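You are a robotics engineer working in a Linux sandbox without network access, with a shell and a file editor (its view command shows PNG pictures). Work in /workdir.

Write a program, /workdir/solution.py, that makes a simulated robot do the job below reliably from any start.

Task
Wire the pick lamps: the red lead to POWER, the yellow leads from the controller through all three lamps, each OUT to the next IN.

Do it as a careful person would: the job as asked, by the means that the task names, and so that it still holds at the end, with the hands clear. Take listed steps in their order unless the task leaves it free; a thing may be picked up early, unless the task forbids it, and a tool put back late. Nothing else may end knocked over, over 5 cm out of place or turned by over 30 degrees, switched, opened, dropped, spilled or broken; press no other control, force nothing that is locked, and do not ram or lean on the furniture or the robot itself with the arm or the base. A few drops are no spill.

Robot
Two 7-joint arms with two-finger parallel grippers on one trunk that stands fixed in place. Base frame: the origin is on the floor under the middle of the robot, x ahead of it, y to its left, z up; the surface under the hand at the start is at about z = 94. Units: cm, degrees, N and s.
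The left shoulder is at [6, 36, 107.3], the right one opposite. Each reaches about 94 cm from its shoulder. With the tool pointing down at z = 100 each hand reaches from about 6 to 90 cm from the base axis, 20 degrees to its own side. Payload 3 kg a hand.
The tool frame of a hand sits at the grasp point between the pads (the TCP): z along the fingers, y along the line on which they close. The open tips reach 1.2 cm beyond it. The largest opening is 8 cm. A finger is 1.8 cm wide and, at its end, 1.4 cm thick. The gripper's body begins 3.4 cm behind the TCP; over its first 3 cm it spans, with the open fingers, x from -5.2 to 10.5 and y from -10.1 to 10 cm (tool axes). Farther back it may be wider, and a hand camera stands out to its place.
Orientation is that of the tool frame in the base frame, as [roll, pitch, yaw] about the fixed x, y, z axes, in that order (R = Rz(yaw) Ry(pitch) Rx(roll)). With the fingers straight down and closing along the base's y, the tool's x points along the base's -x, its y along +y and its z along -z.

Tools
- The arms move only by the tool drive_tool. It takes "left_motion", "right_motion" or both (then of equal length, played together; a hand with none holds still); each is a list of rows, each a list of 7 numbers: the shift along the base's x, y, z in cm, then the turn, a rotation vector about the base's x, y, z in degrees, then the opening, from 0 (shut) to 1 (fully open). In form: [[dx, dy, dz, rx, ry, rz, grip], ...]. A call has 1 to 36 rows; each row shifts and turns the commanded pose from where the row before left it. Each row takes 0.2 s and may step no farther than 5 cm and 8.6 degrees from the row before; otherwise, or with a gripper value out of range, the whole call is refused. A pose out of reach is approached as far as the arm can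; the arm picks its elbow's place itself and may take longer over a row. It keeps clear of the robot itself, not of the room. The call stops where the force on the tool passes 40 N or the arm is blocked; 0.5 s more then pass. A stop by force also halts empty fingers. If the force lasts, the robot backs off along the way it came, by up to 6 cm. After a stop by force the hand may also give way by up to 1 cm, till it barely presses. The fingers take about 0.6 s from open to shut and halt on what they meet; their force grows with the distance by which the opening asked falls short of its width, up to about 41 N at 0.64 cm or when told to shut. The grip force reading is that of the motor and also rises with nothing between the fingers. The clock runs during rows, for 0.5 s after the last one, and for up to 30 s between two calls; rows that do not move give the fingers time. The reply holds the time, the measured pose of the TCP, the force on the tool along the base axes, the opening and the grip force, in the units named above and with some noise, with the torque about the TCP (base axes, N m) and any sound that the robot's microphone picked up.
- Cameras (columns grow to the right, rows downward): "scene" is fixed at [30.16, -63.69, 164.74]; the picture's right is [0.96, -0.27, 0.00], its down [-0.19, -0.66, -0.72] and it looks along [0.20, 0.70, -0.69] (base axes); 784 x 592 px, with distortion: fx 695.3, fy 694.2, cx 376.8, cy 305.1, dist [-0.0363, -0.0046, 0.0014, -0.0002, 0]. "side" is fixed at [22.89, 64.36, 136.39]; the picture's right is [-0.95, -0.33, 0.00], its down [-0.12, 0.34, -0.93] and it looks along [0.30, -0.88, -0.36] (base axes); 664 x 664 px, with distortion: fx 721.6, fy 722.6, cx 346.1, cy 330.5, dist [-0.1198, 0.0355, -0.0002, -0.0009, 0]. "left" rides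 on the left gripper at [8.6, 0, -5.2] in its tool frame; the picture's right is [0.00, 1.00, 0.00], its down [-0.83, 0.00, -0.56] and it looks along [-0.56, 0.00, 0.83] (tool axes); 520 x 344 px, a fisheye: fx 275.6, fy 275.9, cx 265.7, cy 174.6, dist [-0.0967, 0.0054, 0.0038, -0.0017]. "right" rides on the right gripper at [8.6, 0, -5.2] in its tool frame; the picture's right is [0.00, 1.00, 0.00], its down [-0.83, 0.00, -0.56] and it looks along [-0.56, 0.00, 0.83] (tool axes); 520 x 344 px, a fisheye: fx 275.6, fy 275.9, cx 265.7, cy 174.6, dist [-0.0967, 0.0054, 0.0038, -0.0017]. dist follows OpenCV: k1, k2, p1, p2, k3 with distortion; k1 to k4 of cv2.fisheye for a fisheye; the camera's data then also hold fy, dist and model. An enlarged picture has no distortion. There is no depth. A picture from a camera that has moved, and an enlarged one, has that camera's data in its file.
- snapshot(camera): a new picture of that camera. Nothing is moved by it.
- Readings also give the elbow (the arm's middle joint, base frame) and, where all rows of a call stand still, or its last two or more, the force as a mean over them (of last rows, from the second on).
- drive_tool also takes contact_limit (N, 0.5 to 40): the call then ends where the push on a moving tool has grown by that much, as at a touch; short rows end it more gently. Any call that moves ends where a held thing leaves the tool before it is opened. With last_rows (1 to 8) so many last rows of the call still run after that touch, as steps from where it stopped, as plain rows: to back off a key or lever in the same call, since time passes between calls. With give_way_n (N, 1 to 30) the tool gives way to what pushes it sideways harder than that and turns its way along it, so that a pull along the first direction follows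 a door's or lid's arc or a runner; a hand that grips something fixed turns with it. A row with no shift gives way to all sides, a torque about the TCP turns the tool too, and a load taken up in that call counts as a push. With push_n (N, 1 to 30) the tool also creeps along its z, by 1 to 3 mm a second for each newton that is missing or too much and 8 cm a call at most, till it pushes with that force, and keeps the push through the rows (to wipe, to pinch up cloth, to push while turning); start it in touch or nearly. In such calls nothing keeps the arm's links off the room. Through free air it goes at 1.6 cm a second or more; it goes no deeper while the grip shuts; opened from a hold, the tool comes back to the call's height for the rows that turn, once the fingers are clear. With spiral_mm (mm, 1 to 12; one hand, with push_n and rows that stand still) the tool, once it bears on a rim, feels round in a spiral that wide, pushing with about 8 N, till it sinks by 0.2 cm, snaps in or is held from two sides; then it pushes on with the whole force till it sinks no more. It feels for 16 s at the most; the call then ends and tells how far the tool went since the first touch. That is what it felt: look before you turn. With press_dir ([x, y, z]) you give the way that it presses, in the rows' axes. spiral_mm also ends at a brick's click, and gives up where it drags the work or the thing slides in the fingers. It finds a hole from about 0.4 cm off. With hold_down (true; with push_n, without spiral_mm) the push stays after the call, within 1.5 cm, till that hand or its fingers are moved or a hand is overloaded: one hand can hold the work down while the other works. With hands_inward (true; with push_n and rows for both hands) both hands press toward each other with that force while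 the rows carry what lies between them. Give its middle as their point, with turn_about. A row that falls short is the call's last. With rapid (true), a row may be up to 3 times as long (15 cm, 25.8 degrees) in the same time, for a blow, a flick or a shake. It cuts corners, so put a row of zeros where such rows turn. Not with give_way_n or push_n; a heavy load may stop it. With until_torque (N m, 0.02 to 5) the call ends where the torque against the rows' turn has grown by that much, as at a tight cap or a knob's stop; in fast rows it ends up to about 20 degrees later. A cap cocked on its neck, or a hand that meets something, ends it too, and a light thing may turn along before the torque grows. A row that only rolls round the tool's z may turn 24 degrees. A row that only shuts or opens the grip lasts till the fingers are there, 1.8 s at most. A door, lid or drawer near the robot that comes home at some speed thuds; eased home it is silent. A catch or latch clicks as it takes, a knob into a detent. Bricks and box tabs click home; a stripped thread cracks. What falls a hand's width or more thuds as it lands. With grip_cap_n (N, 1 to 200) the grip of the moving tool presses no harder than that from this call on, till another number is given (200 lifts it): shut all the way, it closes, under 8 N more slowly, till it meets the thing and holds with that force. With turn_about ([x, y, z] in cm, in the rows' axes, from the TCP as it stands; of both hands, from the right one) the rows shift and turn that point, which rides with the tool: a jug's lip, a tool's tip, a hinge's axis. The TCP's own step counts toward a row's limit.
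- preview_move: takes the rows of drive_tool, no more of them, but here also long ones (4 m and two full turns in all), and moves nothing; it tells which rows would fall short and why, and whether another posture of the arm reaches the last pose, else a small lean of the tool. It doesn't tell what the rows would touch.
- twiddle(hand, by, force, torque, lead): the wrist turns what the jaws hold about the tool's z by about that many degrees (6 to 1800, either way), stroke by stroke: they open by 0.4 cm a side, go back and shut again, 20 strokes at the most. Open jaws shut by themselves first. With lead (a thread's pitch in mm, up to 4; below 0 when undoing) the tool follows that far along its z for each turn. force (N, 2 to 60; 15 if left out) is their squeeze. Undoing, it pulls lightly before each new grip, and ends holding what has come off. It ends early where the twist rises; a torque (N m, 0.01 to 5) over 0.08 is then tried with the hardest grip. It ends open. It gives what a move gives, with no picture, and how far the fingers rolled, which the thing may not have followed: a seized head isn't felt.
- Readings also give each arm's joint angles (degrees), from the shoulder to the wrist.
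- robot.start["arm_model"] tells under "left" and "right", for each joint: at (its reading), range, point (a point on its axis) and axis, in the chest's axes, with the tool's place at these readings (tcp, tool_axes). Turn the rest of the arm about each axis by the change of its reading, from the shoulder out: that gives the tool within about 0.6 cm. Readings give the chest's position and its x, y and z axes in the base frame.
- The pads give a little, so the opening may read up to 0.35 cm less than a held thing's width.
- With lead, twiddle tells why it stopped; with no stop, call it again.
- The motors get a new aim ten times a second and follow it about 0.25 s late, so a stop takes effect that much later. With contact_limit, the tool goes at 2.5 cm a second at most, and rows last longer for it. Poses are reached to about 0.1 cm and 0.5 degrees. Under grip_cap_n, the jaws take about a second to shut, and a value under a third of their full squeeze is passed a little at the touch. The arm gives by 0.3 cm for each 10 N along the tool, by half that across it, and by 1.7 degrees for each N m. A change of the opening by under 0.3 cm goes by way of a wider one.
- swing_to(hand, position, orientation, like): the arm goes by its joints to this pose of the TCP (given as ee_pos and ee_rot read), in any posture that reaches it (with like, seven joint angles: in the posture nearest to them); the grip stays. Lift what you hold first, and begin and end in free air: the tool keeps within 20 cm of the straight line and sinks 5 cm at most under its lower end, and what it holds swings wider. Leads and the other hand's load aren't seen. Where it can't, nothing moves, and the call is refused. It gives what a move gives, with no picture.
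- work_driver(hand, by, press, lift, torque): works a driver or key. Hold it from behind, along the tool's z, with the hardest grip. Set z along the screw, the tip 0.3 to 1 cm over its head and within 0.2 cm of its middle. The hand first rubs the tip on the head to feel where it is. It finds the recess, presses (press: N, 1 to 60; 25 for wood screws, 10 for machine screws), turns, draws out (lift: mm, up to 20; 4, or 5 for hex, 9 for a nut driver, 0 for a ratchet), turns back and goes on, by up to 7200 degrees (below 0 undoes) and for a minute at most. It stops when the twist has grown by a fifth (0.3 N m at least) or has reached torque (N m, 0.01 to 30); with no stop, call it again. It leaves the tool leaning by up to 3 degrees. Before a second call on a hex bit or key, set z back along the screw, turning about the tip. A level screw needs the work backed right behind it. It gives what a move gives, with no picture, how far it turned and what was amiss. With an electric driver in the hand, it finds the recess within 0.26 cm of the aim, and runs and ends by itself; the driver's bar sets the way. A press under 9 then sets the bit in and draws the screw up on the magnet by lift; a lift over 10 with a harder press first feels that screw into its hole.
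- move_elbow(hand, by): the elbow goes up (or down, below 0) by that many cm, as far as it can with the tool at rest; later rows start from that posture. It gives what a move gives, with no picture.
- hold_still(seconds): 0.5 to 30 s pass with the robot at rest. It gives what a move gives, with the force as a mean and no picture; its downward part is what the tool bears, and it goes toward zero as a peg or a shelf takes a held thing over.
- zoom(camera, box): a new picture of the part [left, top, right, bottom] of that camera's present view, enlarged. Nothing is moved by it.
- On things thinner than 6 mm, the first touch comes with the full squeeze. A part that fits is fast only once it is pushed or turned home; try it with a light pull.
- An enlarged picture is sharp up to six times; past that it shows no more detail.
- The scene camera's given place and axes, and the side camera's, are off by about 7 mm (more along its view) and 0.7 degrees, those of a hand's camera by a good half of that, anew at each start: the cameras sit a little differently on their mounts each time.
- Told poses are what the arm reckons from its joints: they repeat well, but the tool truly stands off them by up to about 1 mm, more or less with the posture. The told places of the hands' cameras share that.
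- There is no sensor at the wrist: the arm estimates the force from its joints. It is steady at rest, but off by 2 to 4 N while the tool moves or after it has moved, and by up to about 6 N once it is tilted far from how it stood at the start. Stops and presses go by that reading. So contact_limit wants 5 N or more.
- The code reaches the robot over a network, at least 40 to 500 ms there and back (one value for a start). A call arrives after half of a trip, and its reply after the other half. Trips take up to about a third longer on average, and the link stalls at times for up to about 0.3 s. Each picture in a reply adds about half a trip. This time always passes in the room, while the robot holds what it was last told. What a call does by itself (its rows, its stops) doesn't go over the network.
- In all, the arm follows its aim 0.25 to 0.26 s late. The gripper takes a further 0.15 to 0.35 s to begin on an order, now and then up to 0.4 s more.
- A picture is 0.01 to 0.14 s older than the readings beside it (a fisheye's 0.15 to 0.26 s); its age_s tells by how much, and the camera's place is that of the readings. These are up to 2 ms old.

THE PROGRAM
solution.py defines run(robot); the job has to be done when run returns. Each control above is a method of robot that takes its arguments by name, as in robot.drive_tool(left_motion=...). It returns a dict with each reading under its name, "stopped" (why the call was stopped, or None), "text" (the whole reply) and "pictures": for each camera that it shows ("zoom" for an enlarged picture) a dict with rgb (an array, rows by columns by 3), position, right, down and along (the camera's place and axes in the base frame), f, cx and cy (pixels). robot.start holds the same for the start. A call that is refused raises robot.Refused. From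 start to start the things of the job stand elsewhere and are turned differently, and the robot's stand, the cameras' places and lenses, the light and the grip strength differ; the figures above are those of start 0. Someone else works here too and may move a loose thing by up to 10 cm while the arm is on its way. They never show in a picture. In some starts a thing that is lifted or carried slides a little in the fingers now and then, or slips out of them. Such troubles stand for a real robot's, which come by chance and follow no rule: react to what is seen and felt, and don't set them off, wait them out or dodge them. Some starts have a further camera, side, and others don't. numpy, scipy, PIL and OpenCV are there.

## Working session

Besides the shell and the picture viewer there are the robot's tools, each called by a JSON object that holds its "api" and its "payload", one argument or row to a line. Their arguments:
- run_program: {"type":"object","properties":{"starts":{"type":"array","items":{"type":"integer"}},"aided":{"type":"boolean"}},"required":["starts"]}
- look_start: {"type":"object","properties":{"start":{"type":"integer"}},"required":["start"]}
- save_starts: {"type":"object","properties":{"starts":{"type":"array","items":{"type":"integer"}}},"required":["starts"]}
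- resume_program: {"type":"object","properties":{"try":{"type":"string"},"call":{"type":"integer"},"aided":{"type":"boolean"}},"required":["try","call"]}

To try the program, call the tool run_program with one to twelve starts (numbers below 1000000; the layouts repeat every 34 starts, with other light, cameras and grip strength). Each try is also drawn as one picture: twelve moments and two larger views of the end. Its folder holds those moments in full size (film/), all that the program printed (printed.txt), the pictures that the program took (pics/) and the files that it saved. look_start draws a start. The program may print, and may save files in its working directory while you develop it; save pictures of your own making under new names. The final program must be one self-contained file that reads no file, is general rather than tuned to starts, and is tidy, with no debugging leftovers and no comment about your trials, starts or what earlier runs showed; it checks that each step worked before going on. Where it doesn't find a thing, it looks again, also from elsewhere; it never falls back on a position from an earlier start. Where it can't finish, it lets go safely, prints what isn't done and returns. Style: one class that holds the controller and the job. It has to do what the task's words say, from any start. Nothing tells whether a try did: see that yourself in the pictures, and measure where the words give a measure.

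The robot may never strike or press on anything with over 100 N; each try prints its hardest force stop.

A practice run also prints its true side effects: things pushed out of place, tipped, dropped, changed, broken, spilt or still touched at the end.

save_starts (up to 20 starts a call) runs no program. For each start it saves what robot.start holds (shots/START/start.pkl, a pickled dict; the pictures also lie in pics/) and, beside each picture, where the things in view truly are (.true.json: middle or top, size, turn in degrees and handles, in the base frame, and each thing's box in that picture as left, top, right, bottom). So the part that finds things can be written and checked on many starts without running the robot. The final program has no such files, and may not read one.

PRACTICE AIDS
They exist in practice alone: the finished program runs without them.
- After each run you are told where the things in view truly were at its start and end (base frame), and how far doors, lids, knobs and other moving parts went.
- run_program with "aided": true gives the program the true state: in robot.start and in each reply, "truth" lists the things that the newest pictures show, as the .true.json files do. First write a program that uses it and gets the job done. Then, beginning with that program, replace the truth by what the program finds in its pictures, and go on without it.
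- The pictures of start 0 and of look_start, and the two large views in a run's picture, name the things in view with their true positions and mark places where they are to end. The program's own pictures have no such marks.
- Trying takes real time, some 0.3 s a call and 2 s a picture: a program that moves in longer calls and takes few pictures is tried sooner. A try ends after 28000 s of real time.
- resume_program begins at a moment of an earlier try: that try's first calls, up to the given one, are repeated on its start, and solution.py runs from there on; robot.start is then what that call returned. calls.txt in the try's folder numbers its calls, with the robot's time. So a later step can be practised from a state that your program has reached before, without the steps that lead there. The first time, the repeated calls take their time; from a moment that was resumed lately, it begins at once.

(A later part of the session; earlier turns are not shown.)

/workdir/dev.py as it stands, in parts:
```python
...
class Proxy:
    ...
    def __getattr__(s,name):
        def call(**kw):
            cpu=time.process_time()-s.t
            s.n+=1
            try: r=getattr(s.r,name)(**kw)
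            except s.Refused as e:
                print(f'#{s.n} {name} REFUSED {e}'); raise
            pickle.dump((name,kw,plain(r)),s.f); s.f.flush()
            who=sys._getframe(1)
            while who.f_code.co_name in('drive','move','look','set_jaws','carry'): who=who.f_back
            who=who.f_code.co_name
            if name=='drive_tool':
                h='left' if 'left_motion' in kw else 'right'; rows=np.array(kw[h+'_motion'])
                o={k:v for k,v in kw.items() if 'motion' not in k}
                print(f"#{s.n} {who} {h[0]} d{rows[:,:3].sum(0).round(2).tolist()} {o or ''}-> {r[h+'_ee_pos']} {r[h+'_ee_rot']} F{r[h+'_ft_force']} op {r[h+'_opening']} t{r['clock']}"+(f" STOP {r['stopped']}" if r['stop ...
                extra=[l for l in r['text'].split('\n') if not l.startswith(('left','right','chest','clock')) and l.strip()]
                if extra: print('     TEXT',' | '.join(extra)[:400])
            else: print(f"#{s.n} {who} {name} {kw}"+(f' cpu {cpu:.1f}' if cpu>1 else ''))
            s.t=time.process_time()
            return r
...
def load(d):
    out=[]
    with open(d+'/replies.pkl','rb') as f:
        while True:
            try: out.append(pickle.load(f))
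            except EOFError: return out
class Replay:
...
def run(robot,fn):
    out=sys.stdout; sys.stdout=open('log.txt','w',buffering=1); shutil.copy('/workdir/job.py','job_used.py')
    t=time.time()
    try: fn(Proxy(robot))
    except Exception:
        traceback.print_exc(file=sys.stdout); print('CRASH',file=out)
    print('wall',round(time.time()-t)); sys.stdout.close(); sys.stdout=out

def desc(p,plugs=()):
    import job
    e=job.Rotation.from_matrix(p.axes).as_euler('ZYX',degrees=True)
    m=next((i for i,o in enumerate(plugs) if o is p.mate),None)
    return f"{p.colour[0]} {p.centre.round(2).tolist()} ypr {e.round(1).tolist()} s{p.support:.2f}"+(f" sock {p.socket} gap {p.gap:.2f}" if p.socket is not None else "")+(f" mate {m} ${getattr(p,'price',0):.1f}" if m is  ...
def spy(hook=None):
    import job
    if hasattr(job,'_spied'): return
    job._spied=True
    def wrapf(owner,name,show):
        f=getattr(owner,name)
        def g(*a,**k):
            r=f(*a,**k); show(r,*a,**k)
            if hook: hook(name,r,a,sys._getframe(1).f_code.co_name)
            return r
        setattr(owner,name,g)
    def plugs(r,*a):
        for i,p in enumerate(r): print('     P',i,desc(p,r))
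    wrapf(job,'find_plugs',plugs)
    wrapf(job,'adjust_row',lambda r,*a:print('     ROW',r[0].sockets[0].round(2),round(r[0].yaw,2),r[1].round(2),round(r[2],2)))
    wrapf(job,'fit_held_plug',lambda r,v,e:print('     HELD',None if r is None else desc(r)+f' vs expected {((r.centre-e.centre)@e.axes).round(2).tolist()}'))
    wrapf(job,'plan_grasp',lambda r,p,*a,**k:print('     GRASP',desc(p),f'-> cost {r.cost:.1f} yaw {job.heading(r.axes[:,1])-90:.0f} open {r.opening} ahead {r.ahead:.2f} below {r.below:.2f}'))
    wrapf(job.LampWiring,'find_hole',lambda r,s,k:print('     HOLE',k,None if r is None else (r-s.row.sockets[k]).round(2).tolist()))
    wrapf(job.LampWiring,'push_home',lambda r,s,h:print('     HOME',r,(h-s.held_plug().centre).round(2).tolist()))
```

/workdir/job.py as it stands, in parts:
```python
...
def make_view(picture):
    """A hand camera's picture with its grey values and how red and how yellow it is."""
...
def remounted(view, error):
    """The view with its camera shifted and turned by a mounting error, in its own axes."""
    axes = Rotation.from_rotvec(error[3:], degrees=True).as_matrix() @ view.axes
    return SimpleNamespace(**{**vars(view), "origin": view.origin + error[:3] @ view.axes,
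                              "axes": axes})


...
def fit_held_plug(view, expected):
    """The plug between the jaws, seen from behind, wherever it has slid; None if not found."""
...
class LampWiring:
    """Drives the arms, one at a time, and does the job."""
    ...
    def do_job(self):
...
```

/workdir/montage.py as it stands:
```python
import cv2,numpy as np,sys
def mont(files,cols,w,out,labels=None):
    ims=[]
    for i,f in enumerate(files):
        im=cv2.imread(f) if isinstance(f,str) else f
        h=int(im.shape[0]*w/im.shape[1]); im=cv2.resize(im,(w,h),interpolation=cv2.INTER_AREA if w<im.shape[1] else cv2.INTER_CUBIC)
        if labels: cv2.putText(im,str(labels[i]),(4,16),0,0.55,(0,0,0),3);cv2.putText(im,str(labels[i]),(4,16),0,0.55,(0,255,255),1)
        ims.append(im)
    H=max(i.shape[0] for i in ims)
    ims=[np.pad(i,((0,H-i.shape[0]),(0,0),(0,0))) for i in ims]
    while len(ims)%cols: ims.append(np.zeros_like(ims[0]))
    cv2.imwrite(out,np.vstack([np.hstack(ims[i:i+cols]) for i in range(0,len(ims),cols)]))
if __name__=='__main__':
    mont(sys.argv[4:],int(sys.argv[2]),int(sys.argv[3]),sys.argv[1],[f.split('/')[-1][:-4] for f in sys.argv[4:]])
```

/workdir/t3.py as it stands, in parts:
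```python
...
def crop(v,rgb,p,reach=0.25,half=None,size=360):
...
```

```bash
cd /workdir; sed -n 12,85p runs/012_start0/log.txt | cut -c1-210; echo ......; grep -E "Trying|HOME|HELD|HOLE|STOP|TEXT|wall" runs/012_start1/log.txt | grep -v "contact_limit" | cut -c1-230
```

```text
#12 calibrate snapshot {'camera': 'left'}
#13 calibrate l d[-8.99, -0.04, 12.99] -> [47.92, -0.78, 114.01] [-179.8, 0.0, 179.8] F[-0.1, -0.5, -0.5] op 7.99 t24.0
     ROW [64.35 11.09 97.6 ] -0.2 [-0.03  0.06  0.37  0.13 -0.35  0.36] 0.16
#14 survey l d[1.4, 3.83, 5.99] -> [49.36, 3.12, 120.05] [179.9, -14.0, 179.8] F[0.5, -0.5, -0.8] op 7.99 t25.8
#15 survey snapshot {'camera': 'left'}
#16 survey l d[0.02, 15.93, -0.05] -> [49.48, 19.05, 119.97] [179.8, -14.0, 179.9] F[0.1, -1.8, -0.3] op 7.99 t28.4
#17 survey snapshot {'camera': 'left'}
     P 0 r [58.01, 10.78, 94.79] ypr [5.2, 0.1, 1.1] s0.85
     P 1 y [55.25, -2.59, 94.79] ypr [-3.2, 0.2, -3.0] s0.86 mate 3 $2.9
     P 2 y [52.6, -17.19, 94.82] ypr [-7.8, 0.1, -2.8] s0.81 mate 4 $5.9
     P 3 y [55.86, 5.43, 94.8] ypr [-0.1, -0.2, 1.8] s0.78 mate 1 $2.9
     P 4 y [53.58, -9.25, 94.81] ypr [-7.9, -0.1, -2.9] s0.75 mate 2 $5.9
     GRASP r [58.01, 10.78, 94.79] ypr [5.2, 0.1, 1.1] s0.85 -> cost 0.0 yaw 5 open 2.8 ahead 0.65 below 1.05
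#18 take l d[7.88, -8.33, -17.63] -> [57.31, 10.68, 102.33] [-179.9, 25.0, -175.0] F[-0.4, 0.8, 0.0] op 2.76 t34.1 cpu 2.6
#19 take snapshot {'camera': 'left'}
     GRASP r [58.01, 10.84, 94.78] ypr [3.5, 0.7, 0.3] s0.85 -> cost 0.0 yaw 3 open 2.8 ahead 0.65 below 1.05
#20 take l d[0.05, 0.12, -4.0] -> [57.36, 10.79, 98.31] [180.0, 24.1, -176.4] F[-1.1, 2.1, -0.2] op 2.76 t36.8
#21 take l d[-0.0, 0.01, -2.48] {'contact_limit': 8}-> [57.36, 10.78, 95.81] [180.0, 24.1, -176.4] F[-0.2, 0.7, -0.5] op 2.76 t38.6
#22 take l d[0.0, 0.0, 0.0] -> [57.35, 10.81, 95.81] [-179.8, 24.6, -176.3] F[-0.1, 1.2, -0.8] op 1.53 t40.7
#23 plug_in l d[0.0, 0.0, 4.84] -> [57.34, 10.8, 100.68] [-179.8, 24.6, -176.3] F[-0.1, 1.1, -1.3] op 1.53 t42.4
#24 plug_in l d[1.66, 0.31, -0.03] -> [59.08, 11.09, 100.64] [179.6, 24.7, 179.6] F[0.9, 0.3, -0.8] op 1.53 t43.5
#25 find_hole l d[-0.08, 0.02, -3.04] -> [58.87, 11.15, 97.58] [-179.8, 25.1, 179.9] F[-1.0, 0.9, -0.4] op 1.53 t45.4
#26 look_at_held zoom {'camera': 'left', 'box': [195, 204, 335, 344]}
     HELD r [59.66, 11.16, 96.57] ypr [-0.0, -0.6, -0.1] s0.80 boot 1.00 vs expected [0.14, 0.02, 0.04]
     HOLE 0 [0.0, 0.08, -0.01]
#27 plug_in l d[1.7, 0.02, 1.03] -> [60.58, 11.19, 98.57] [-179.9, 24.7, 179.8] F[-0.7, 1.0, -1.3] op 1.53 t48.1
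#28 push_home l d[2.29, -0.01, 0.0] {'contact_limit': 16}-> [62.14, 11.16, 98.6] [179.9, 24.4, 179.8] F[-0.6, 0.9, -1.3] op 1.53 t52.1 STOP stopped in row 16 (left hand): the force on the tool changed by as muc
     TEXT heard: snap | stopped in row 16 (left hand): the force on the tool changed by as much as was asked; the commanded pose now lies on the row's line, as far along as the tool got
#29 push_home l d[1.0, -0.0, 0.0] {'contact_limit': 22}-> [62.14, 11.17, 98.6] [180.0, 24.1, 179.6] F[-3.1, 1.3, -0.8] op 1.53 t54.3 STOP stopped in row 6 (left hand): the force on the tool changed by as much a
     TEXT stopped in row 6 (left hand): the force on the tool changed by as much as was asked; the commanded pose now lies on the row's line, as far along as the tool got
#30 look_at_held zoom {'camera': 'left', 'box': [195, 204, 335, 344]}
     HELD r [63.05, 11.18, 97.56] ypr [-0.6, -1.1, -0.2] s0.60 boot 1.00 vs expected [0.13, -0.01, -0.01]
     HOME True [-0.19, 0.0, 0.03]
#31 let_go l d[0.0, 0.0, 0.0] -> [62.22, 11.13, 98.61] [-179.8, 24.6, 179.7] F[0.2, 1.2, -1.7] op 2.81 t57.2
#32 let_go l d[-0.7, 0.0, 7.0] -> [61.43, 11.19, 105.53] [-179.8, 24.6, 179.7] F[0.0, 1.0, -2.1] op 2.81 t58.7
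#33 survey l d[-12.05, 7.86, 14.47] -> [49.49, 19.01, 120.06] [-179.9, -14.2, 179.6] F[0.0, -1.4, -1.0] op 2.81 t61.1
#34 survey snapshot {'camera': 'left'}
#35 survey l d[-0.17, -15.96, -0.06] -> [49.23, 3.07, 119.96] [-179.9, -13.8, 179.7] F[0.4, -1.1, 1.3] op 2.81 t63.9
#36 survey snapshot {'camera': 'left'}
     P 0 r [62.79, 11.05, 97.6] ypr [0.1, 0.1, 0.3] s0.81 sock 0 gap 0.06
     P 1 y [55.4, 5.45, 94.81] ypr [-0.8, -0.0, 2.2] s0.82 mate 2 $2.5
     P 2 y [55.21, -2.57, 94.82] ypr [-2.6, 0.2, -5.0] s0.82 mate 1 $2.5
     P 3 y [52.59, -17.2, 94.81] ypr [-8.2, 0.2, -1.2] s0.82 mate 4 $3.1
     P 4 y [53.58, -9.27, 94.82] ypr [-9.3, 0.1, -3.1] s0.73 mate 3 $3.1
#37 survey l d[0.08, -4.02, 0.04] -> [49.34, -0.9, 120.01] [179.8, -14.2, -179.8] F[0.2, -1.5, 0.3] op 2.81 t68.0 cpu 1.8
#38 survey snapshot {'camera': 'left'}
#39 survey l d[0.03, 15.95, -0.01] -> [49.36, 15.07, 120.03] [180.0, -13.9, 179.5] F[0.2, -0.8, -0.4] op 2.81 t70.7
#40 survey snapshot {'camera': 'left'}
     P 0 r [62.73, 11.02, 97.61] ypr [-0.3, 0.1, -0.2] s0.86 sock 0 gap 0.13
     P 1 y [55.25, -2.57, 94.81] ypr [-0.9, -0.1, -1.2] s0.84 mate 5 $2.8
     P 2 y [52.59, -17.18, 94.82] ypr [-8.4, 0.0, -2.5] s0.81 mate 3 $2.6
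     P 3 y [53.6, -9.27, 94.82] ypr [-9.9, 0.3, -4.0] s0.80 mate 2 $2.6
     P 4 y [53.39, -23.23, 94.84] ypr [-24.2, 0.9, -1.8] s0.78
     P 5 y [55.41, 5.46, 94.81] ypr [1.0, -0.2, 2.6] s0.67 mate 1 $2.8
     GRASP y [55.41, 5.46, 94.81] ypr [1.0, -0.2, 2.6] s0.67 -> cost 0.0 yaw 1 open 2.8 ahead 0.65 below 1.05
#41 take l d[5.4, -9.62, -17.67] -> [54.81, 5.4, 102.31] [180.0, 25.3, -178.7] F[-0.1, 1.2, -1.6] op 2.81 t76.8 cpu 3.0
#42 take snapshot {'camera': 'left'}
     GRASP y [55.39, 5.52, 94.8] ypr [-0.8, 0.2, 2.3] s0.82 -> cost 0.0 yaw -1 open 2.8 ahead 0.65 below 1.05
#43 take l d[-0.07, 0.13, -3.96] -> [54.68, 5.51, 98.38] [-179.9, 24.6, 179.0] F[-1.1, 1.8, -0.8] op 2.81 t79.3
#44 take l d[0.06, 0.02, -2.53] {'contact_limit': 8}-> [54.75, 5.51, 95.87] [-179.9, 24.6, 179.0] F[-0.6, 1.6, -0.6] op 2.81 t81.4
#45 take l d[0.0, 0.0, 0.0] -> [54.77, 5.55, 95.87] [-179.8, 25.1, 179.1] F[-0.2, 0.8, -1.1] op 1.53 t83.1
#46 plug_in l d[0.0, 0.0, 4.78] -> [54.76, 5.57, 100.56] [-179.8, 25.1, 179.1] F[0.5, 0.0, -1.4] op 1.53 t84.8
#47 plug_in l d[4.22, -0.86, 0.09] -> [59.06, 4.75, 100.68] [-179.9, 24.9, 179.8] F[-0.2, 1.3, -0.8] op 1.53 t86.0
#48 find_hole l d[-0.08, -0.04, -3.08] -> [58.92, 4.62, 97.56] [-179.9, 24.9, 179.8] F[-0.6, 1.4, -0.4] op 1.53 t87.9
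#49 look_at_held zoom {'camera': 'left', 'box': [195, 204, 335, 344]}
     HELD y [59.74, 4.65, 96.5] ypr [-0.4, 0.2, -0.2] s0.74 boot 1.00 vs expected [0.18, 0.03, -0.01]
     HOLE 1 [0.0, 0.08, 0.01]
#50 plug_in l d[1.58, 0.13, 1.11] -> [60.55, 4.83, 98.65] [179.6, 25.0, -179.9] F[-0.6, 1.4, -1.1] op 1.53 t90.7
#51 push_home l d[2.25, -0.01, 0.0] {'contact_limit': 16}-> [62.12, 4.74, 98.66] [179.6, 25.0, -179.9] F[-2.3, 1.8, -1.5] op 1.53 t94.8 STOP stopped in row 16 (left hand): the force on the tool changed by as mu
     TEXT heard: snap | stopped in row 16 (left hand): the force on the tool changed by as much as was asked; the commanded pose now lies on the row's line, as far along as the tool got
#52 push_home l d[1.0, -0.0, 0.0] {'contact_limit': 22}-> [62.12, 4.74, 98.67] [179.3, 24.7, -180.0] F[-5.0, 2.9, -0.7] op 1.53 t96.9 STOP stopped in row 6 (left hand): the force on the tool changed by as much 
     TEXT stopped in row 6 (left hand): the force on the tool changed by as much as was asked; the commanded pose now lies on the row's line, as far along as the tool got
#53 look_at_held zoom {'camera': 'left', 'box': [195, 204, 335, 344]}
     HELD y [62.94, 4.75, 97.59] ypr [-0.3, 0.1, 0.5] s0.76 boot 1.00 vs expected [0.0, -0.04, -0.01]
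......
     TEXT stopped in row 5 (left hand): the force on the tool changed by as much as was asked; the commanded pose now lies on the row's line, as far along as the tool got
Trying again: the fingers came down on something.
     HELD r [59.58, 16.53, 96.53] ypr [-0.3, -0.5, 0.1] s0.77 boot 1.00 vs expected [0.06, 0.2, -0.01]
     HOLE 0 [0.0, 0.08, 0.02]
     TEXT heard: snap | stopped in row 16 (left hand): the force on the tool changed by as much as was asked; the commanded pose now lies on the row's line, as far along as the tool got
     TEXT stopped in row 6 (left hand): the force on the tool changed by as much as was asked; the commanded pose now lies on the row's line, as far along as the tool got
     HELD r [62.82, 16.39, 97.8] ypr [0.3, -10.4, 0.0] s0.58 boot 1.00 vs expected [-0.0, 0.03, 0.21]
     HOME True [-0.12, -0.02, -0.19]
     HELD y [59.7, 10.07, 96.56] ypr [-0.5, -0.0, 0.1] s0.74 boot 0.83 vs expected [0.18, 0.2, 0.03]
     HOLE 1 [0.0, 0.06, 0.02]
     TEXT heard: snap | stopped in row 16 (left hand): the force on the tool changed by as much as was asked; the commanded pose now lies on the row's line, as far along as the tool got
     TEXT stopped in row 7 (left hand): the force on the tool changed by as much as was asked; the commanded pose now lies on the row's line, as far along as the tool got
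     HELD y [62.92, 9.96, 97.55] ypr [-0.1, -0.6, 0.1] s0.60 boot 1.00 vs expected [0.05, 0.0, -0.05]
     HOME True [-0.23, 0.01, 0.07]
     HELD y [59.97, 3.2, 96.52] ypr [-0.4, -4.7, -0.2] s0.70 boot 0.89 vs expected [0.48, 0.21, 0.05]
     HOLE 2 [0.0, 0.08, 0.03]
Trying again: the plug could not be aimed as it was held.
     HELD y [59.76, 3.2, 96.55] ypr [-0.3, 0.0, 0.2] s0.77 boot 1.00 vs expected [0.31, 0.22, -0.01]
     HOLE 2 [0.0, 0.09, 0.01]
     TEXT heard: snap | stopped in row 16 (left hand): the force on the tool changed by as much as was asked; the commanded pose now lies on the row's line, as far along as the tool got
     TEXT stopped in row 6 (left hand): the force on the tool changed by as much as was asked; the commanded pose now lies on the row's line, as far along as the tool got
     HELD y [62.91, 3.06, 97.61] ypr [0.0, -0.2, 0.4] s0.62 boot 1.00 vs expected [-0.06, -0.02, 0.0]
     HOME True [-0.22, 0.03, -0.0]
     HELD y [59.53, -3.44, 96.67] ypr [0.7, -2.8, -0.2] s0.74 boot 1.00 vs expected [0.01, 0.06, 0.09]
     HELD y [58.76, -3.54, 96.32] ypr [0.1, 0.4, -0.2] s0.77 boot 1.00 vs expected [0.03, -0.05, 0.01]
     HOLE 3 [-0.0, 0.02, 0.03]
Trying again: the plug could not be aimed as it was held.
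     HELD y [59.5, -3.46, 96.64] ypr [0.3, 0.7, 0.1] s0.78 boot 1.00 vs expected [-0.01, 0.03, 0.07]
     HOLE 3 [-0.0, 0.01, 0.03]
     TEXT heard: snap | stopped in row 16 (right hand): the force on the tool changed by as much as was asked; the commanded pose now lies on the row's line, as far along as the tool got
     TEXT stopped in row 7 (right hand): the force on the tool changed by as much as was asked; the commanded pose now lies on the row's line, as far along as the tool got
     HELD y [62.81, -3.49, 97.65] ypr [-0.1, 0.8, -0.5] s0.59 boot 1.00 vs expected [0.01, -0.02, 0.06]
     HOME True [-0.1, 0.01, -0.02]
     HELD y [59.69, -10.34, 96.64] ypr [0.1, -1.0, -0.1] s0.76 boot 1.00 vs expected [0.11, 0.04, 0.02]
     HOLE 4 [-0.0, 0.04, 0.03]
     TEXT heard: snap | stopped in row 15 (right hand): the force on the tool changed by as much as was asked; the commanded pose now lies on the row's line, as far along as the tool got
     TEXT stopped in row 6 (right hand): the force on the tool changed by as much as was asked; the commanded pose now lies on the row's line, as far along as the tool got
     HELD y [62.9, -10.4, 97.47] ypr [-0.5, 7.3, -0.9] s0.67 boot 0.90 vs expected [0.05, -0.03, -0.16]
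     HOME True [-0.16, 0.04, 0.17]
#182 take r d[13.79, 25.43, -16.47] -> [62.84, -3.03, 103.61] [-179.6, 25.4, 179.2] F[1.2, -1.7, 2.8] op 3.43 t292.3 STOP stopped in row 11 (right hand): the force on the tool passed its limit at 40 N (the readings are from after 
     TEXT stops so far: 1, the hardest at 40 N | stopped in row 11 (right hand): the force on the tool passed its limit at 40 N (the readings are from after the stop); the commanded pose is now the measured one
Trying again: the hand could not get above the plug.
     TEXT stops so far: 1, the hardest at 40 N
     TEXT stops so far: 1, the hardest at 40 N
     TEXT stops so far: 1, the hardest at 40 N
Trying again: the plug is no longer where it was seen.
     TEXT stops so far: 1, the hardest at 40 N
     TEXT stops so far: 1, the hardest at 40 N
     TEXT stops so far: 1, the hardest at 40 N
     TEXT stops so far: 1, the hardest at 40 N
     TEXT stops so far: 1, the hardest at 40 N
     TEXT stops so far: 1, the hardest at 40 N
     TEXT stops so far: 1, the hardest at 40 N
     TEXT stops so far: 1, the hardest at 40 N
     TEXT stops so far: 1, the hardest at 40 N
     HELD y [59.78, -16.71, 96.41] ypr [0.2, -1.4, -0.2] s0.76 boot 1.00 vs expected [0.2, 0.03, -0.04]
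     HOLE 5 [-0.0, 0.03, 0.02]
     TEXT stops so far: 1, the hardest at 40 N
     TEXT heard: snap | stops so far: 1, the hardest at 40 N | stopped in row 16 (right hand): the force on the tool changed by as much as was asked; the commanded pose now lies on the row's line, as far along as the tool got
     TEXT stops so far: 1, the hardest at 40 N | stopped in row 6 (right hand): the force on the tool changed by as much as was asked; the commanded pose now lies on the row's line, as far along as the tool got
     HELD y [62.94, -16.75, 97.61] ypr [0.6, 1.2, -0.1] s0.63 boot 1.00 vs expected [0.07, 0.01, 0.02]
     HOME True [-0.18, -0.02, 0.01]
     TEXT stops so far: 1, the hardest at 40 N
     TEXT stops so far: 1, the hardest at 40 N
     TEXT stops so far: 1, the hardest at 40 N
     TEXT stops so far: 1, the hardest at 40 N
     TEXT stops so far: 1, the hardest at 40 N
     TEXT stops so far: 1, the hardest at 40 N
     TEXT stops so far: 1, the hardest at 40 N
     TEXT stops so far: 1, the hardest at 40 N
     TEXT stops so far: 1, the hardest at 40 N
     TEXT stops so far: 1, the hardest at 40 N
     TEXT stops so far: 1, the hardest at 40 N
     HELD y [59.67, -23.7, 96.48] ypr [0.4, -0.2, -0.1] s0.84 boot 1.00 vs expected [0.1, 0.05, -0.04]
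     HOLE 6 [-0.0, 0.03, 0.03]
     TEXT stops so far: 1, the hardest at 40 N
     TEXT heard: snap | stops so far: 1, the hardest at 40 N | stopped in row 14 (right hand): the force on the tool changed by as much as was asked; the commanded pose now lies on the row's line, as far along as the tool got
     TEXT stops so far: 1, the hardest at 40 N | stopped in row 6 (right hand): the force on the tool changed by as much as was asked; the commanded pose now lies on the row's line, as far along as the tool got
     HELD y [62.82, -23.66, 97.78] ypr [0.4, -6.4, -0.0] s0.55 boot 1.00 vs expected [-0.04, -0.0, 0.17]
     HOME True [-0.03, -0.0, -0.15]
     TEXT stops so far: 1, the hardest at 40 N
     TEXT stops so far: 1, the hardest at 40 N
     TEXT stops so far: 1, the hardest at 40 N
     TEXT stops so far: 1, the hardest at 40 N
     TEXT stops so far: 1, the hardest at 40 N
wall 741
```

View /workdir/runs/012_start1/film.png

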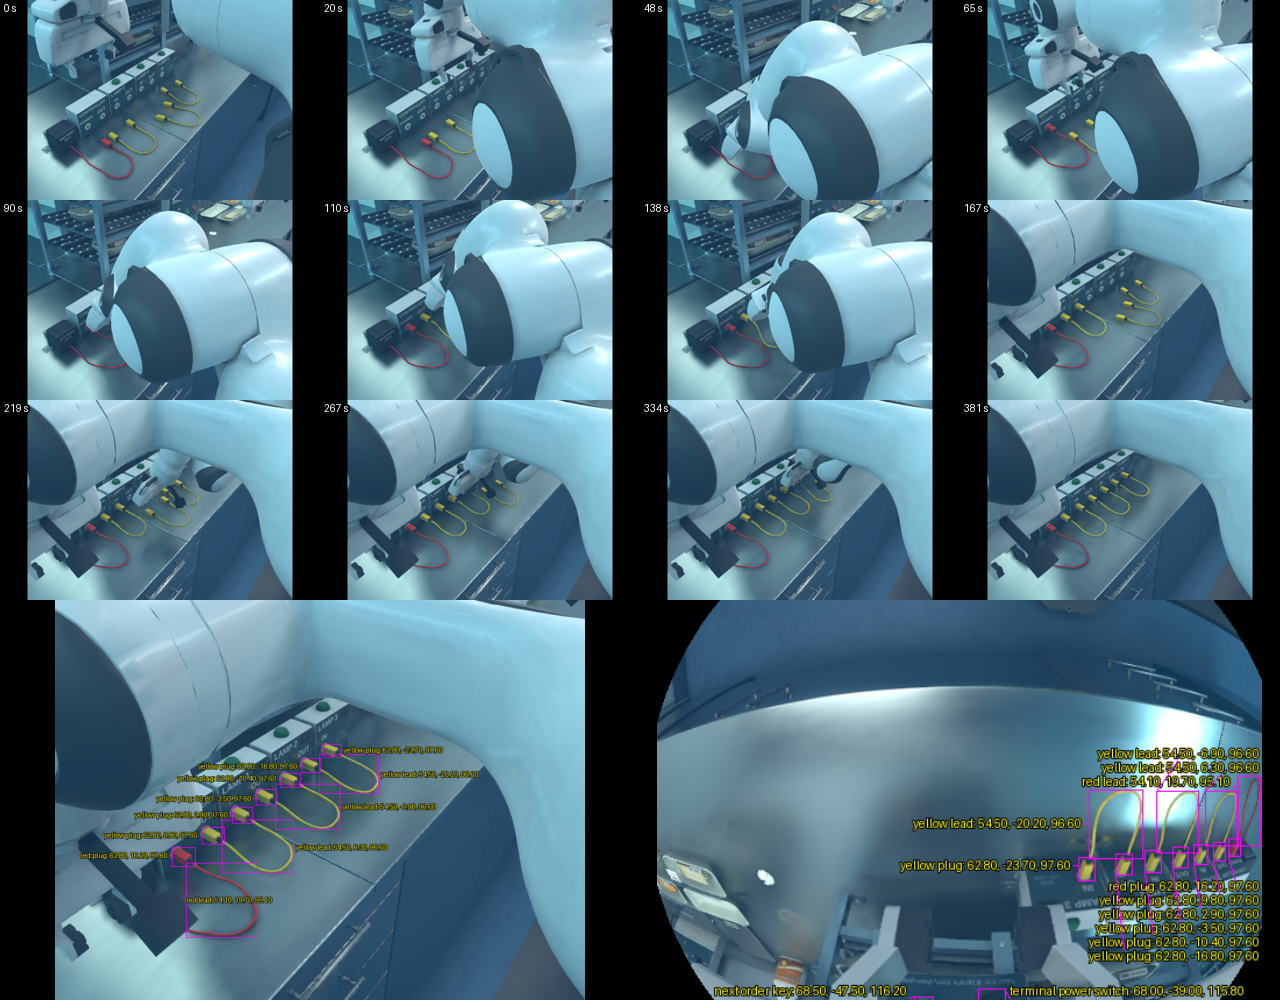

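```bash
cd /workdir && python3 - <<'EOF'
s=open('dev.py').read()
s=s.replace("""                extra=[l for l in r['text'].split('\\n') if not l.startswith(('left','right','chest','clock')) and l.strip()]""","""                extra=[l for l in r['text'].split('\\n') if not l.startswith(('left','right','chest','clock','stopped in','stops so far')) and l.strip()]""")
s=s.replace("""(f" STOP {r['stopped']}" if r['stopped'] else '')""","""(f" STOP {'touch' if 'as was asked' in r['stopped'] else r['stopped'][:150]}" if r['stopped'] else '')""")
s=s.replace("""            if hook: hook(name,r,a,sys._getframe(1).f_code.co_name)
""","""            if hook: hook(name,r,a,sys._getframe(1).f_code.co_name)
            if KEEP is not None and name in('find_plugs','fit_held_plug','plan_grasp'): KEEP(name,r,a)
""")
s=s.replace("def spy(hook=None):","KEEP=None\ndef spy(hook=None):")
s=s.replace("""    try: fn(Proxy(robot))""","""    global KEEP
    import copy
    proxy=Proxy(robot); ev=open('events.pkl','wb')
    def KEEP(name,r,a):
        j=sys._getframe(2).f_locals.get('self')
        args=a[1:] if name!='plan_grasp' else a
        pickle.dump((name,proxy.n,r,args,getattr(j,'mount',None),getattr(j,'row',None)),ev); ev.flush()
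    try: fn(proxy)""")
open('dev.py','w').write(s)
EOF
grep -n -B16 -A3 "^#182" runs/012_start1/log.txt | cut -c1-200; grep -A12 "^#18[6-9]" runs/012_start1/log.txt | grep -E "P |GRASP" | head -9 | cut -c1-160;  sed -n '/^#17 /,/^#3[0-9] plug_in/p' runs/012_start1/log.txt | grep -v " P " | cut -c1-190
```

```text
311-     P 7 y [58.94, -17.8, 94.79] ypr [-11.3, 0.1, -1.2] s0.70 mate 6 $2.7
312-#178 survey r d[-4.0, -18.23, 4.02] -> [49.22, -12.28, 119.98] [180.0, -14.2, -179.8] F[-0.6, 0.9, 2.1] op 2.83 t281.8 cpu 3.2
313-#179 survey snapshot {'camera': 'right'}
314-#180 survey r d[0.08, -16.01, 0.02] -> [49.32, -28.29, 119.97] [180.0, -14.2, -179.8] F[-0.6, -0.2, 1.9] op 2.83 t284.0
315-#181 survey snapshot {'camera': 'right'}
316-     P 0 r [62.57, 16.28, 97.62] ypr [0.1, 0.2, 0.2] s0.82 sock 0 gap 0.07
317-     P 1 y [62.73, 9.87, 97.61] ypr [1.0, 0.3, -0.1] s0.88 sock 1 gap -0.06 mate 2 $7.4
318-     P 2 y [62.75, 2.94, 97.61] ypr [1.1, 0.5, 0.2] s0.88 sock 2 gap -0.06 mate 1 $7.4
319-     P 3 y [62.76, -3.45, 97.61] ypr [1.4, 0.3, 0.7] s0.87 sock 3 gap -0.04 mate 4 $5.4
320-     P 4 y [62.74, -10.38, 97.61] ypr [0.3, 0.3, 0.2] s0.87 sock 4 gap -0.01 mate 3 $5.4
321-     P 5 y [58.88, -17.78, 94.84] ypr [-10.6, 0.1, -1.7] s0.86 mate 6 $2.4
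322-     P 6 y [57.46, -25.63, 94.79] ypr [-10.3, -0.1, 1.1] s0.69 mate 5 $2.4
323-     P 7 y [64.11, -2.88, 95.75] ypr [-0.8, -1.3, -1.1] s0.58 mate 9 $6.6
324-     P 8 y [64.08, 3.91, 95.76] ypr [-0.7, -1.0, -1.3] s0.56
325-     P 9 y [64.11, -10.25, 95.79] ypr [-1.8, -0.8, -2.0] s0.54 mate 7 $6.6
326-     GRASP y [64.11, -2.88, 95.75] ypr [-0.8, -1.3, -1.1] s0.58 -> cost 110.6 yaw -1 open 3.4 ahead 1.00 below 1.25
327:#182 take r d[13.79, 25.43, -16.47] -> [62.84, -3.03, 103.61] [-179.6, 25.4, 179.2] F[1.2, -1.7, 2.8] op 3.43 t292.3 STOP stopped in row 11 (right hand): the force on the tool passed its limit at 
328-     TEXT stops so far: 1, the hardest at 40 N | stopped in row 11 (right hand): the force on the tool passed its limit at 40 N (the readings are from after the stop); the commanded pose is now th
329-Trying again: the hand could not get above the plug.
330-#183 survey r d[-9.61, -4.25, 12.39] -> [53.24, -7.28, 116.0] [179.7, -13.8, -179.4] F[-0.2, 0.9, 1.7] op 3.43 t294.6
     P 0 r [62.65, 16.24, 97.61] ypr [1.0, 0.1, -0.2] s0.90 sock 0 gap -0.00
     P 1 y [62.69, 9.81, 97.6] ypr [1.2, 0.5, 0.0] s0.89 sock 1 gap -0.02 mate 2 $5.3
     P 2 y [62.71, 2.88, 97.6] ypr [1.5, 0.6, 0.6] s0.89 sock 2 gap -0.02 mate 1 $5.3
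     P 3 y [62.72, -3.5, 97.59] ypr [0.7, 0.5, 0.9] s0.88 sock 3 gap -0.01 mate 4 $5.4
     P 4 y [62.72, -10.43, 97.6] ypr [-0.8, -0.0, -1.1] s0.88 sock 4 gap 0.02 mate 3 $5.4
     P 5 y [57.45, -25.71, 94.78] ypr [-10.2, -0.0, 0.9] s0.80 mate 6 $2.4
     P 6 y [58.92, -17.8, 94.78] ypr [-10.0, -0.2, 0.8] s0.71 mate 5 $2.4
     P 7 y [63.86, 11.0, 95.87] ypr [-2.1, -1.8, -1.4] s0.56 mate 8 $7.3
     P 8 y [63.77, 3.52, 96.09] ypr [-0.3, -1.2, -1.3] s0.51 mate 7 $7.3
#17 survey snapshot {'camera': 'left'}
     GRASP r [56.54, 15.98, 94.81] ypr [2.5, 0.0, 0.7] s0.78 -> cost 7.6 yaw 2 open 2.2 ahead 0.65 below 1.05
#18 take l d[6.64, -8.29, -17.7] -> [55.89, 15.95, 102.34] [180.0, 24.7, -177.4] F[-2.2, -1.1, 0.8] op 2.26 t27.6 cpu 2.7
#19 take snapshot {'camera': 'left'}
     GRASP r [56.58, 16.05, 94.79] ypr [0.6, 0.6, -0.3] s0.84 -> cost 5.7 yaw 1 open 2.2 ahead 0.65 below 1.05
#20 take l d[0.04, 0.09, -4.0] -> [55.93, 16.05, 98.35] [179.9, 24.6, -179.5] F[-1.3, -0.3, 1.6] op 2.26 t29.5
#21 take l d[0.0, -0.01, -2.51] {'contact_limit': 8}-> [55.91, 16.02, 97.12] [-180.0, 24.6, -179.4] F[-1.1, 0.9, 1.6] op 2.23 t31.1 STOP stopped in row 5 (left hand): the force on the tool c
     TEXT stopped in row 5 (left hand): the force on the tool changed by as much as was asked; the commanded pose now lies on the row's line, as far along as the tool got
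#22 let_go l d[0.0, 0.0, 0.0] -> [55.91, 16.01, 97.11] [-179.8, 24.2, -179.3] F[-1.8, 0.7, 0.3] op 2.26 t32.1
#23 let_go l d[-0.7, 0.0, 7.0] -> [55.22, 16.05, 104.08] [-179.7, 24.2, -179.3] F[-0.4, 0.4, -0.1] op 2.26 t33.3
Trying again: the fingers came down on something.
#24 survey l d[-2.02, -2.79, 11.92] -> [53.2, 13.25, 116.03] [-180.0, -13.9, 179.7] F[-0.7, -0.5, -0.4] op 2.26 t35.5
#25 survey snapshot {'camera': 'left'}
#26 survey l d[0.01, 16.01, -0.03] -> [53.18, 29.23, 115.93] [-179.9, -13.9, -179.8] F[-0.9, 0.1, 0.4] op 2.26 t37.9
#27 survey snapshot {'camera': 'left'}
     GRASP r [56.52, 16.02, 94.85] ypr [2.8, 0.4, 1.6] s0.81 -> cost 7.8 yaw 3 open 2.2 ahead 0.65 below 1.05
#28 take l d[2.69, -13.24, -13.53] -> [55.88, 15.97, 102.43] [179.8, 24.2, -177.4] F[-1.4, -0.2, 0.3] op 2.26 t42.5 cpu 2.3
#29 take snapshot {'camera': 'left'}
     GRASP r [56.52, 16.1, 94.82] ypr [3.0, 1.1, 2.2] s0.84 -> cost 6.3 yaw 3 open 2.2 ahead 0.65 below 1.05
#30 take l d[-0.01, 0.1, -4.06] -> [55.83, 16.07, 98.38] [179.9, 24.4, -177.0] F[-2.1, -0.4, 0.4] op 2.26 t44.5
#31 take l d[0.04, -0.0, -2.51] {'contact_limit': 8}-> [55.97, 16.09, 95.79] [-179.8, 23.9, -176.8] F[-1.1, -0.5, 0.2] op 2.26 t46.3
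#32 take l d[0.0, 0.0, 0.0] -> [55.94, 16.1, 95.86] [-179.8, 23.9, -176.8] F[-1.9, -0.3, 1.2] op 1.54 t47.7
#33 plug_in l d[0.0, 0.0, 4.8] -> [55.91, 16.03, 100.64] [-179.8, 23.9, -176.8] F[-0.1, -0.9, 0.3] op 1.54 t49.1
```

```bash
cd /workdir && cat > t7.py <<'EOF'
from t2 import *
from t3 import crop
log=dev.load('runs/012_start1')
print([k for k in log[35][2] if not k.startswith(('left','right'))], [ (i,x[2].get('heard')) for i,x in enumerate(log) if 'heard' in x[2].get('text','')][:3])
ims=[];lab=[]
for i,(name,kw,r) in enumerate(log):
    if name=='zoom': ims.append(np.ascontiguousarray(r['pictures']['zoom']['rgb'][60:460,60:460,::-1])); lab.append(str(i))
mont(ims[:12],4,380,'v/t3.png',lab[:12])
EOF
python3 t7.py; grep -A1 "zoom" runs/012_start1/log.txt | grep -v "^--" | paste - - | sed 's/look_at_held.*344\]}//' | head -12 | cut -c1-150
```

```text
['stopped', 'text', 'clock', 'chest position', 'chest axes', 'pictures'] [(38, 'snap'), (61, 'snap'), (97, 'snap')]
#36 	     HELD r [59.58, 16.53, 96.53] ypr [-0.3, -0.5, 0.1] s0.77 boot 1.00 vs expected [0.06, 0.2, -0.01]
#40 	     HELD r [62.82, 16.39, 97.8] ypr [0.3, -10.4, 0.0] s0.58 boot 1.00 vs expected [-0.0, 0.03, 0.21]
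#59 	     HELD y [59.7, 10.07, 96.56] ypr [-0.5, -0.0, 0.1] s0.74 boot 0.83 vs expected [0.18, 0.2, 0.03]
#63 	     HELD y [62.92, 9.96, 97.55] ypr [-0.1, -0.6, 0.1] s0.60 boot 1.00 vs expected [0.05, 0.0, -0.05]
#78 	     HELD y [59.97, 3.2, 96.52] ypr [-0.4, -4.7, -0.2] s0.70 boot 0.89 vs expected [0.48, 0.21, 0.05]
#95 	     HELD y [59.76, 3.2, 96.55] ypr [-0.3, 0.0, 0.2] s0.77 boot 1.00 vs expected [0.31, 0.22, -0.01]
#99 	     HELD y [62.91, 3.06, 97.61] ypr [0.0, -0.2, 0.4] s0.62 boot 1.00 vs expected [-0.06, -0.02, 0.0]
#129 	     HELD y [59.53, -3.44, 96.67] ypr [0.7, -2.8, -0.2] s0.74 boot 1.00 vs expected [0.01, 0.06, 0.09]
#131 	     HELD y [58.76, -3.54, 96.32] ypr [0.1, 0.4, -0.2] s0.77 boot 1.00 vs expected [0.03, -0.05, 0.01]
#148 	     HELD y [59.5, -3.46, 96.64] ypr [0.3, 0.7, 0.1] s0.78 boot 1.00 vs expected [-0.01, 0.03, 0.07]
#152 	     HELD y [62.81, -3.49, 97.65] ypr [-0.1, 0.8, -0.5] s0.59 boot 1.00 vs expected [0.01, -0.02, 0.06]
#167 	     HELD y [59.69, -10.34, 96.64] ypr [0.1, -1.0, -0.1] s0.76 boot 1.00 vs expected [0.11, 0.04, 0.02]
```

View /workdir/v/t3.png

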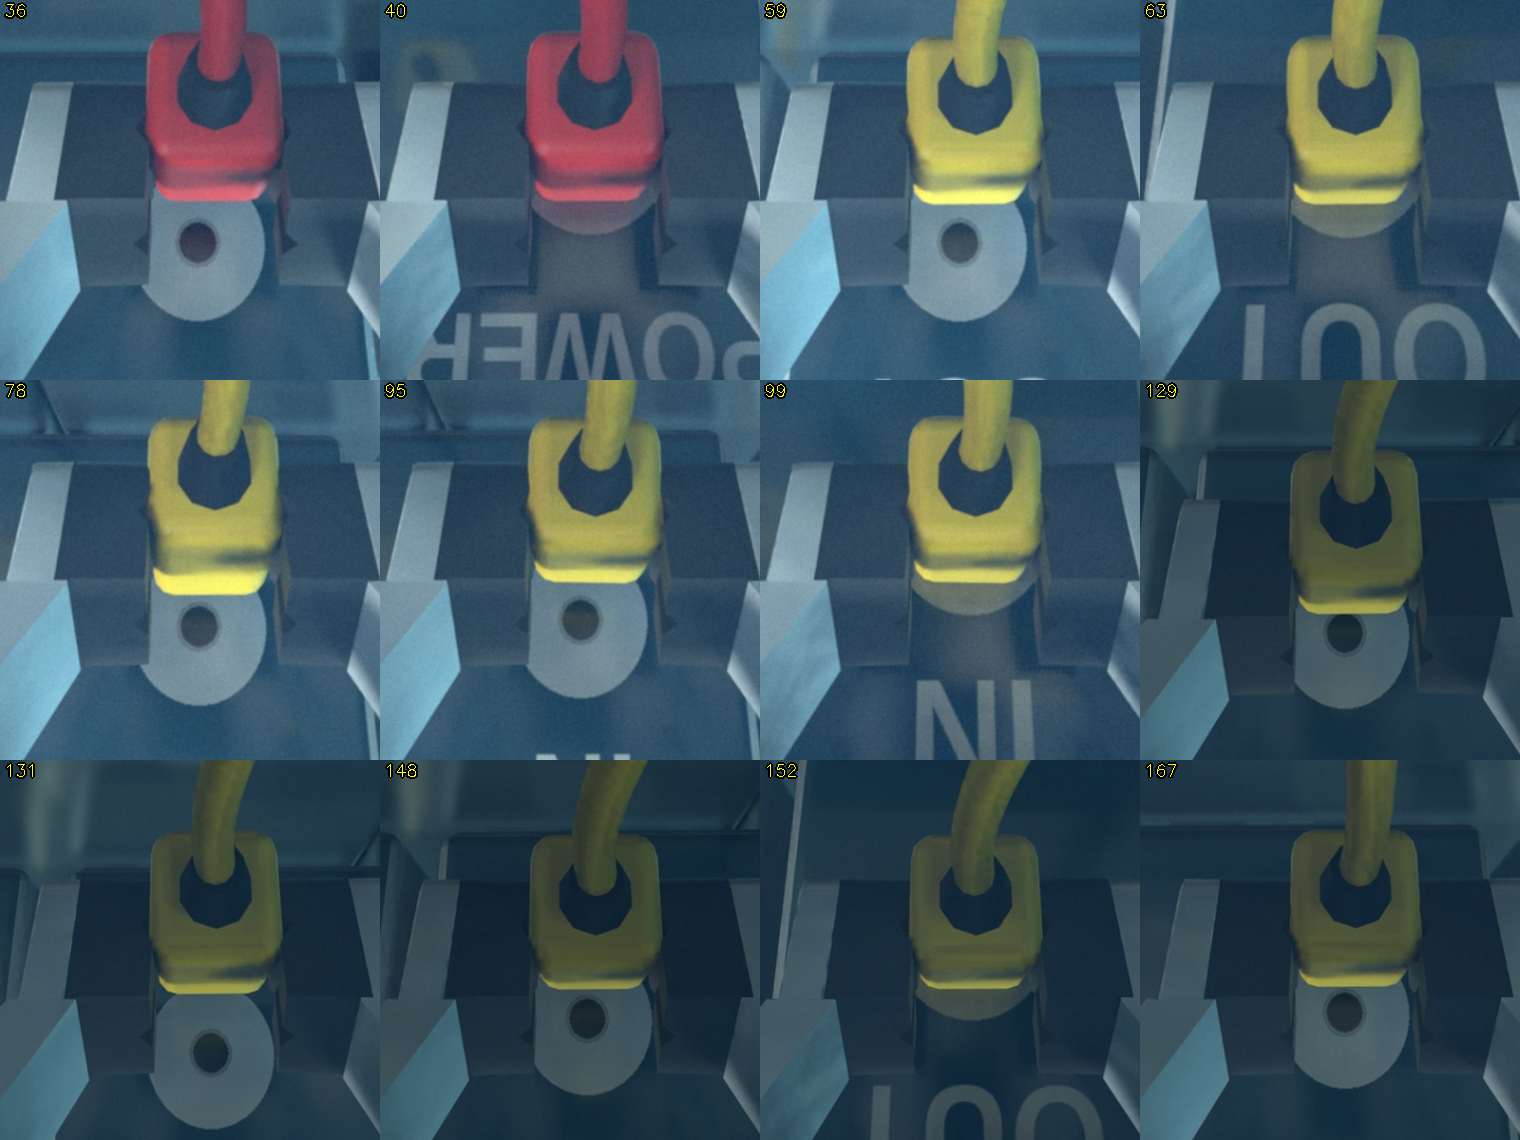

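```bash
cd /workdir && cat > t8.py <<'EOF'
"""replay a run and collect the in-hand fits"""
from t2 import *
import io,contextlib,importlib.util
def collect(d):
    spec=importlib.util.spec_from_file_location('jobu',d+'/job_used.py'); J=importlib.util.module_from_spec(spec); spec.loader.exec_module(J)
    r=dev.Replay(d); j=J.LampWiring(r); out=[]
    for name in('find_plugs','fit_held_plug','plan_grasp','adjust_row'):
        def w(name,f):
            def g(*a):
                import copy
                res=f(*a); out.append((name,r.n,copy.deepcopy(res),copy.deepcopy(a[1:] if name!='plan_grasp' else a),j.mount,j.row)); return res
            setattr(J,name,g)
        w(name,getattr(J,name))
    with contextlib.redirect_stdout(io.StringIO()): j.do_job()
    with open(d+'/events.pkl','wb') as f:
        for e in out:
            if e[0]!='adjust_row': pickle.dump(e,f)
if __name__=='__main__': collect(sys.argv[1])
EOF
python3 t8.py runs/012_start1 & python3 t8.py runs/012_start0; wait
cat >> dev.py <<'EOF'
def events(d,kind=None):
    out=[]
    with open(d+'/events.pkl','rb') as f:
        while True:
            try: out.append(pickle.load(f))
            except EOFError: return [e for e in out if kind in(None,e[0])]
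def pic(log,n): return list(log[n][2]['pictures'].values())[0]
def pics_before(log,n,k): return [pic(log,i) for i in range(1,n+1) if log[i][0] in('snapshot','zoom')][-k:]
EOF
cat > t9.py <<'EOF'
from t2 import *
from t3 import crop
ims=[];lab=[]
for d in sys.argv[1].split(','):
  log=dev.load(d)
  for name,n,res,args,mount,row in dev.events(d,'fit_held_plug'):
    if len(sys.argv)>2 and str(n) not in sys.argv[2:]: continue
    pic=dev.pic(log,n); v=remounted(make_view(pic),mount); t=time.time(); p=fit_held_plug(v,args[0])
    print(n,None if res is None else dev.desc(res),'|',None if p is None else dev.desc(p),'%.1f'%(time.time()-t))
    ims.append(crop(v,pic['rgb'],p or args[0],reach=.2,half=140,size=380)); lab.append(str(n))
mont(ims[:12],4,380,'v/t3.png',lab[:12])
EOF
python3 t9.py runs/012_start1 36 40 78 95 129 131 148 167
```

```text
36 r [59.58, 16.53, 96.53] ypr [-0.3, -0.5, 0.1] s0.77 boot 1.00 | r [59.58, 16.53, 96.53] ypr [-0.3, -0.5, 0.1] s0.77 boot 1.00 0.6
40 r [62.82, 16.39, 97.8] ypr [0.3, -10.4, 0.0] s0.58 boot 1.00 | r [62.82, 16.39, 97.8] ypr [0.3, -10.4, 0.0] s0.58 boot 1.00 0.6
78 y [59.97, 3.2, 96.52] ypr [-0.4, -4.7, -0.2] s0.70 boot 0.89 | y [59.97, 3.2, 96.52] ypr [-0.4, -4.7, -0.2] s0.70 boot 0.89 0.6
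95 y [59.76, 3.2, 96.55] ypr [-0.3, 0.0, 0.2] s0.77 boot 1.00 | y [59.76, 3.2, 96.55] ypr [-0.3, 0.0, 0.2] s0.77 boot 1.00 0.6
129 y [59.53, -3.44, 96.67] ypr [0.7, -2.8, -0.2] s0.74 boot 1.00 | y [59.53, -3.44, 96.67] ypr [0.7, -2.8, -0.2] s0.74 boot 1.00 0.6
131 y [58.76, -3.54, 96.32] ypr [0.1, 0.4, -0.2] s0.77 boot 1.00 | y [58.76, -3.54, 96.32] ypr [0.1, 0.4, -0.2] s0.77 boot 1.00 0.6
148 y [59.5, -3.46, 96.64] ypr [0.3, 0.7, 0.1] s0.78 boot 1.00 | y [59.5, -3.46, 96.64] ypr [0.3, 0.7, 0.1] s0.78 boot 1.00 0.6
167 y [59.69, -10.34, 96.64] ypr [0.1, -1.0, -0.1] s0.76 boot 1.00 | y [59.69, -10.34, 96.64] ypr [0.1, -1.0, -0.1] s0.76 boot 1.00 0.6
```

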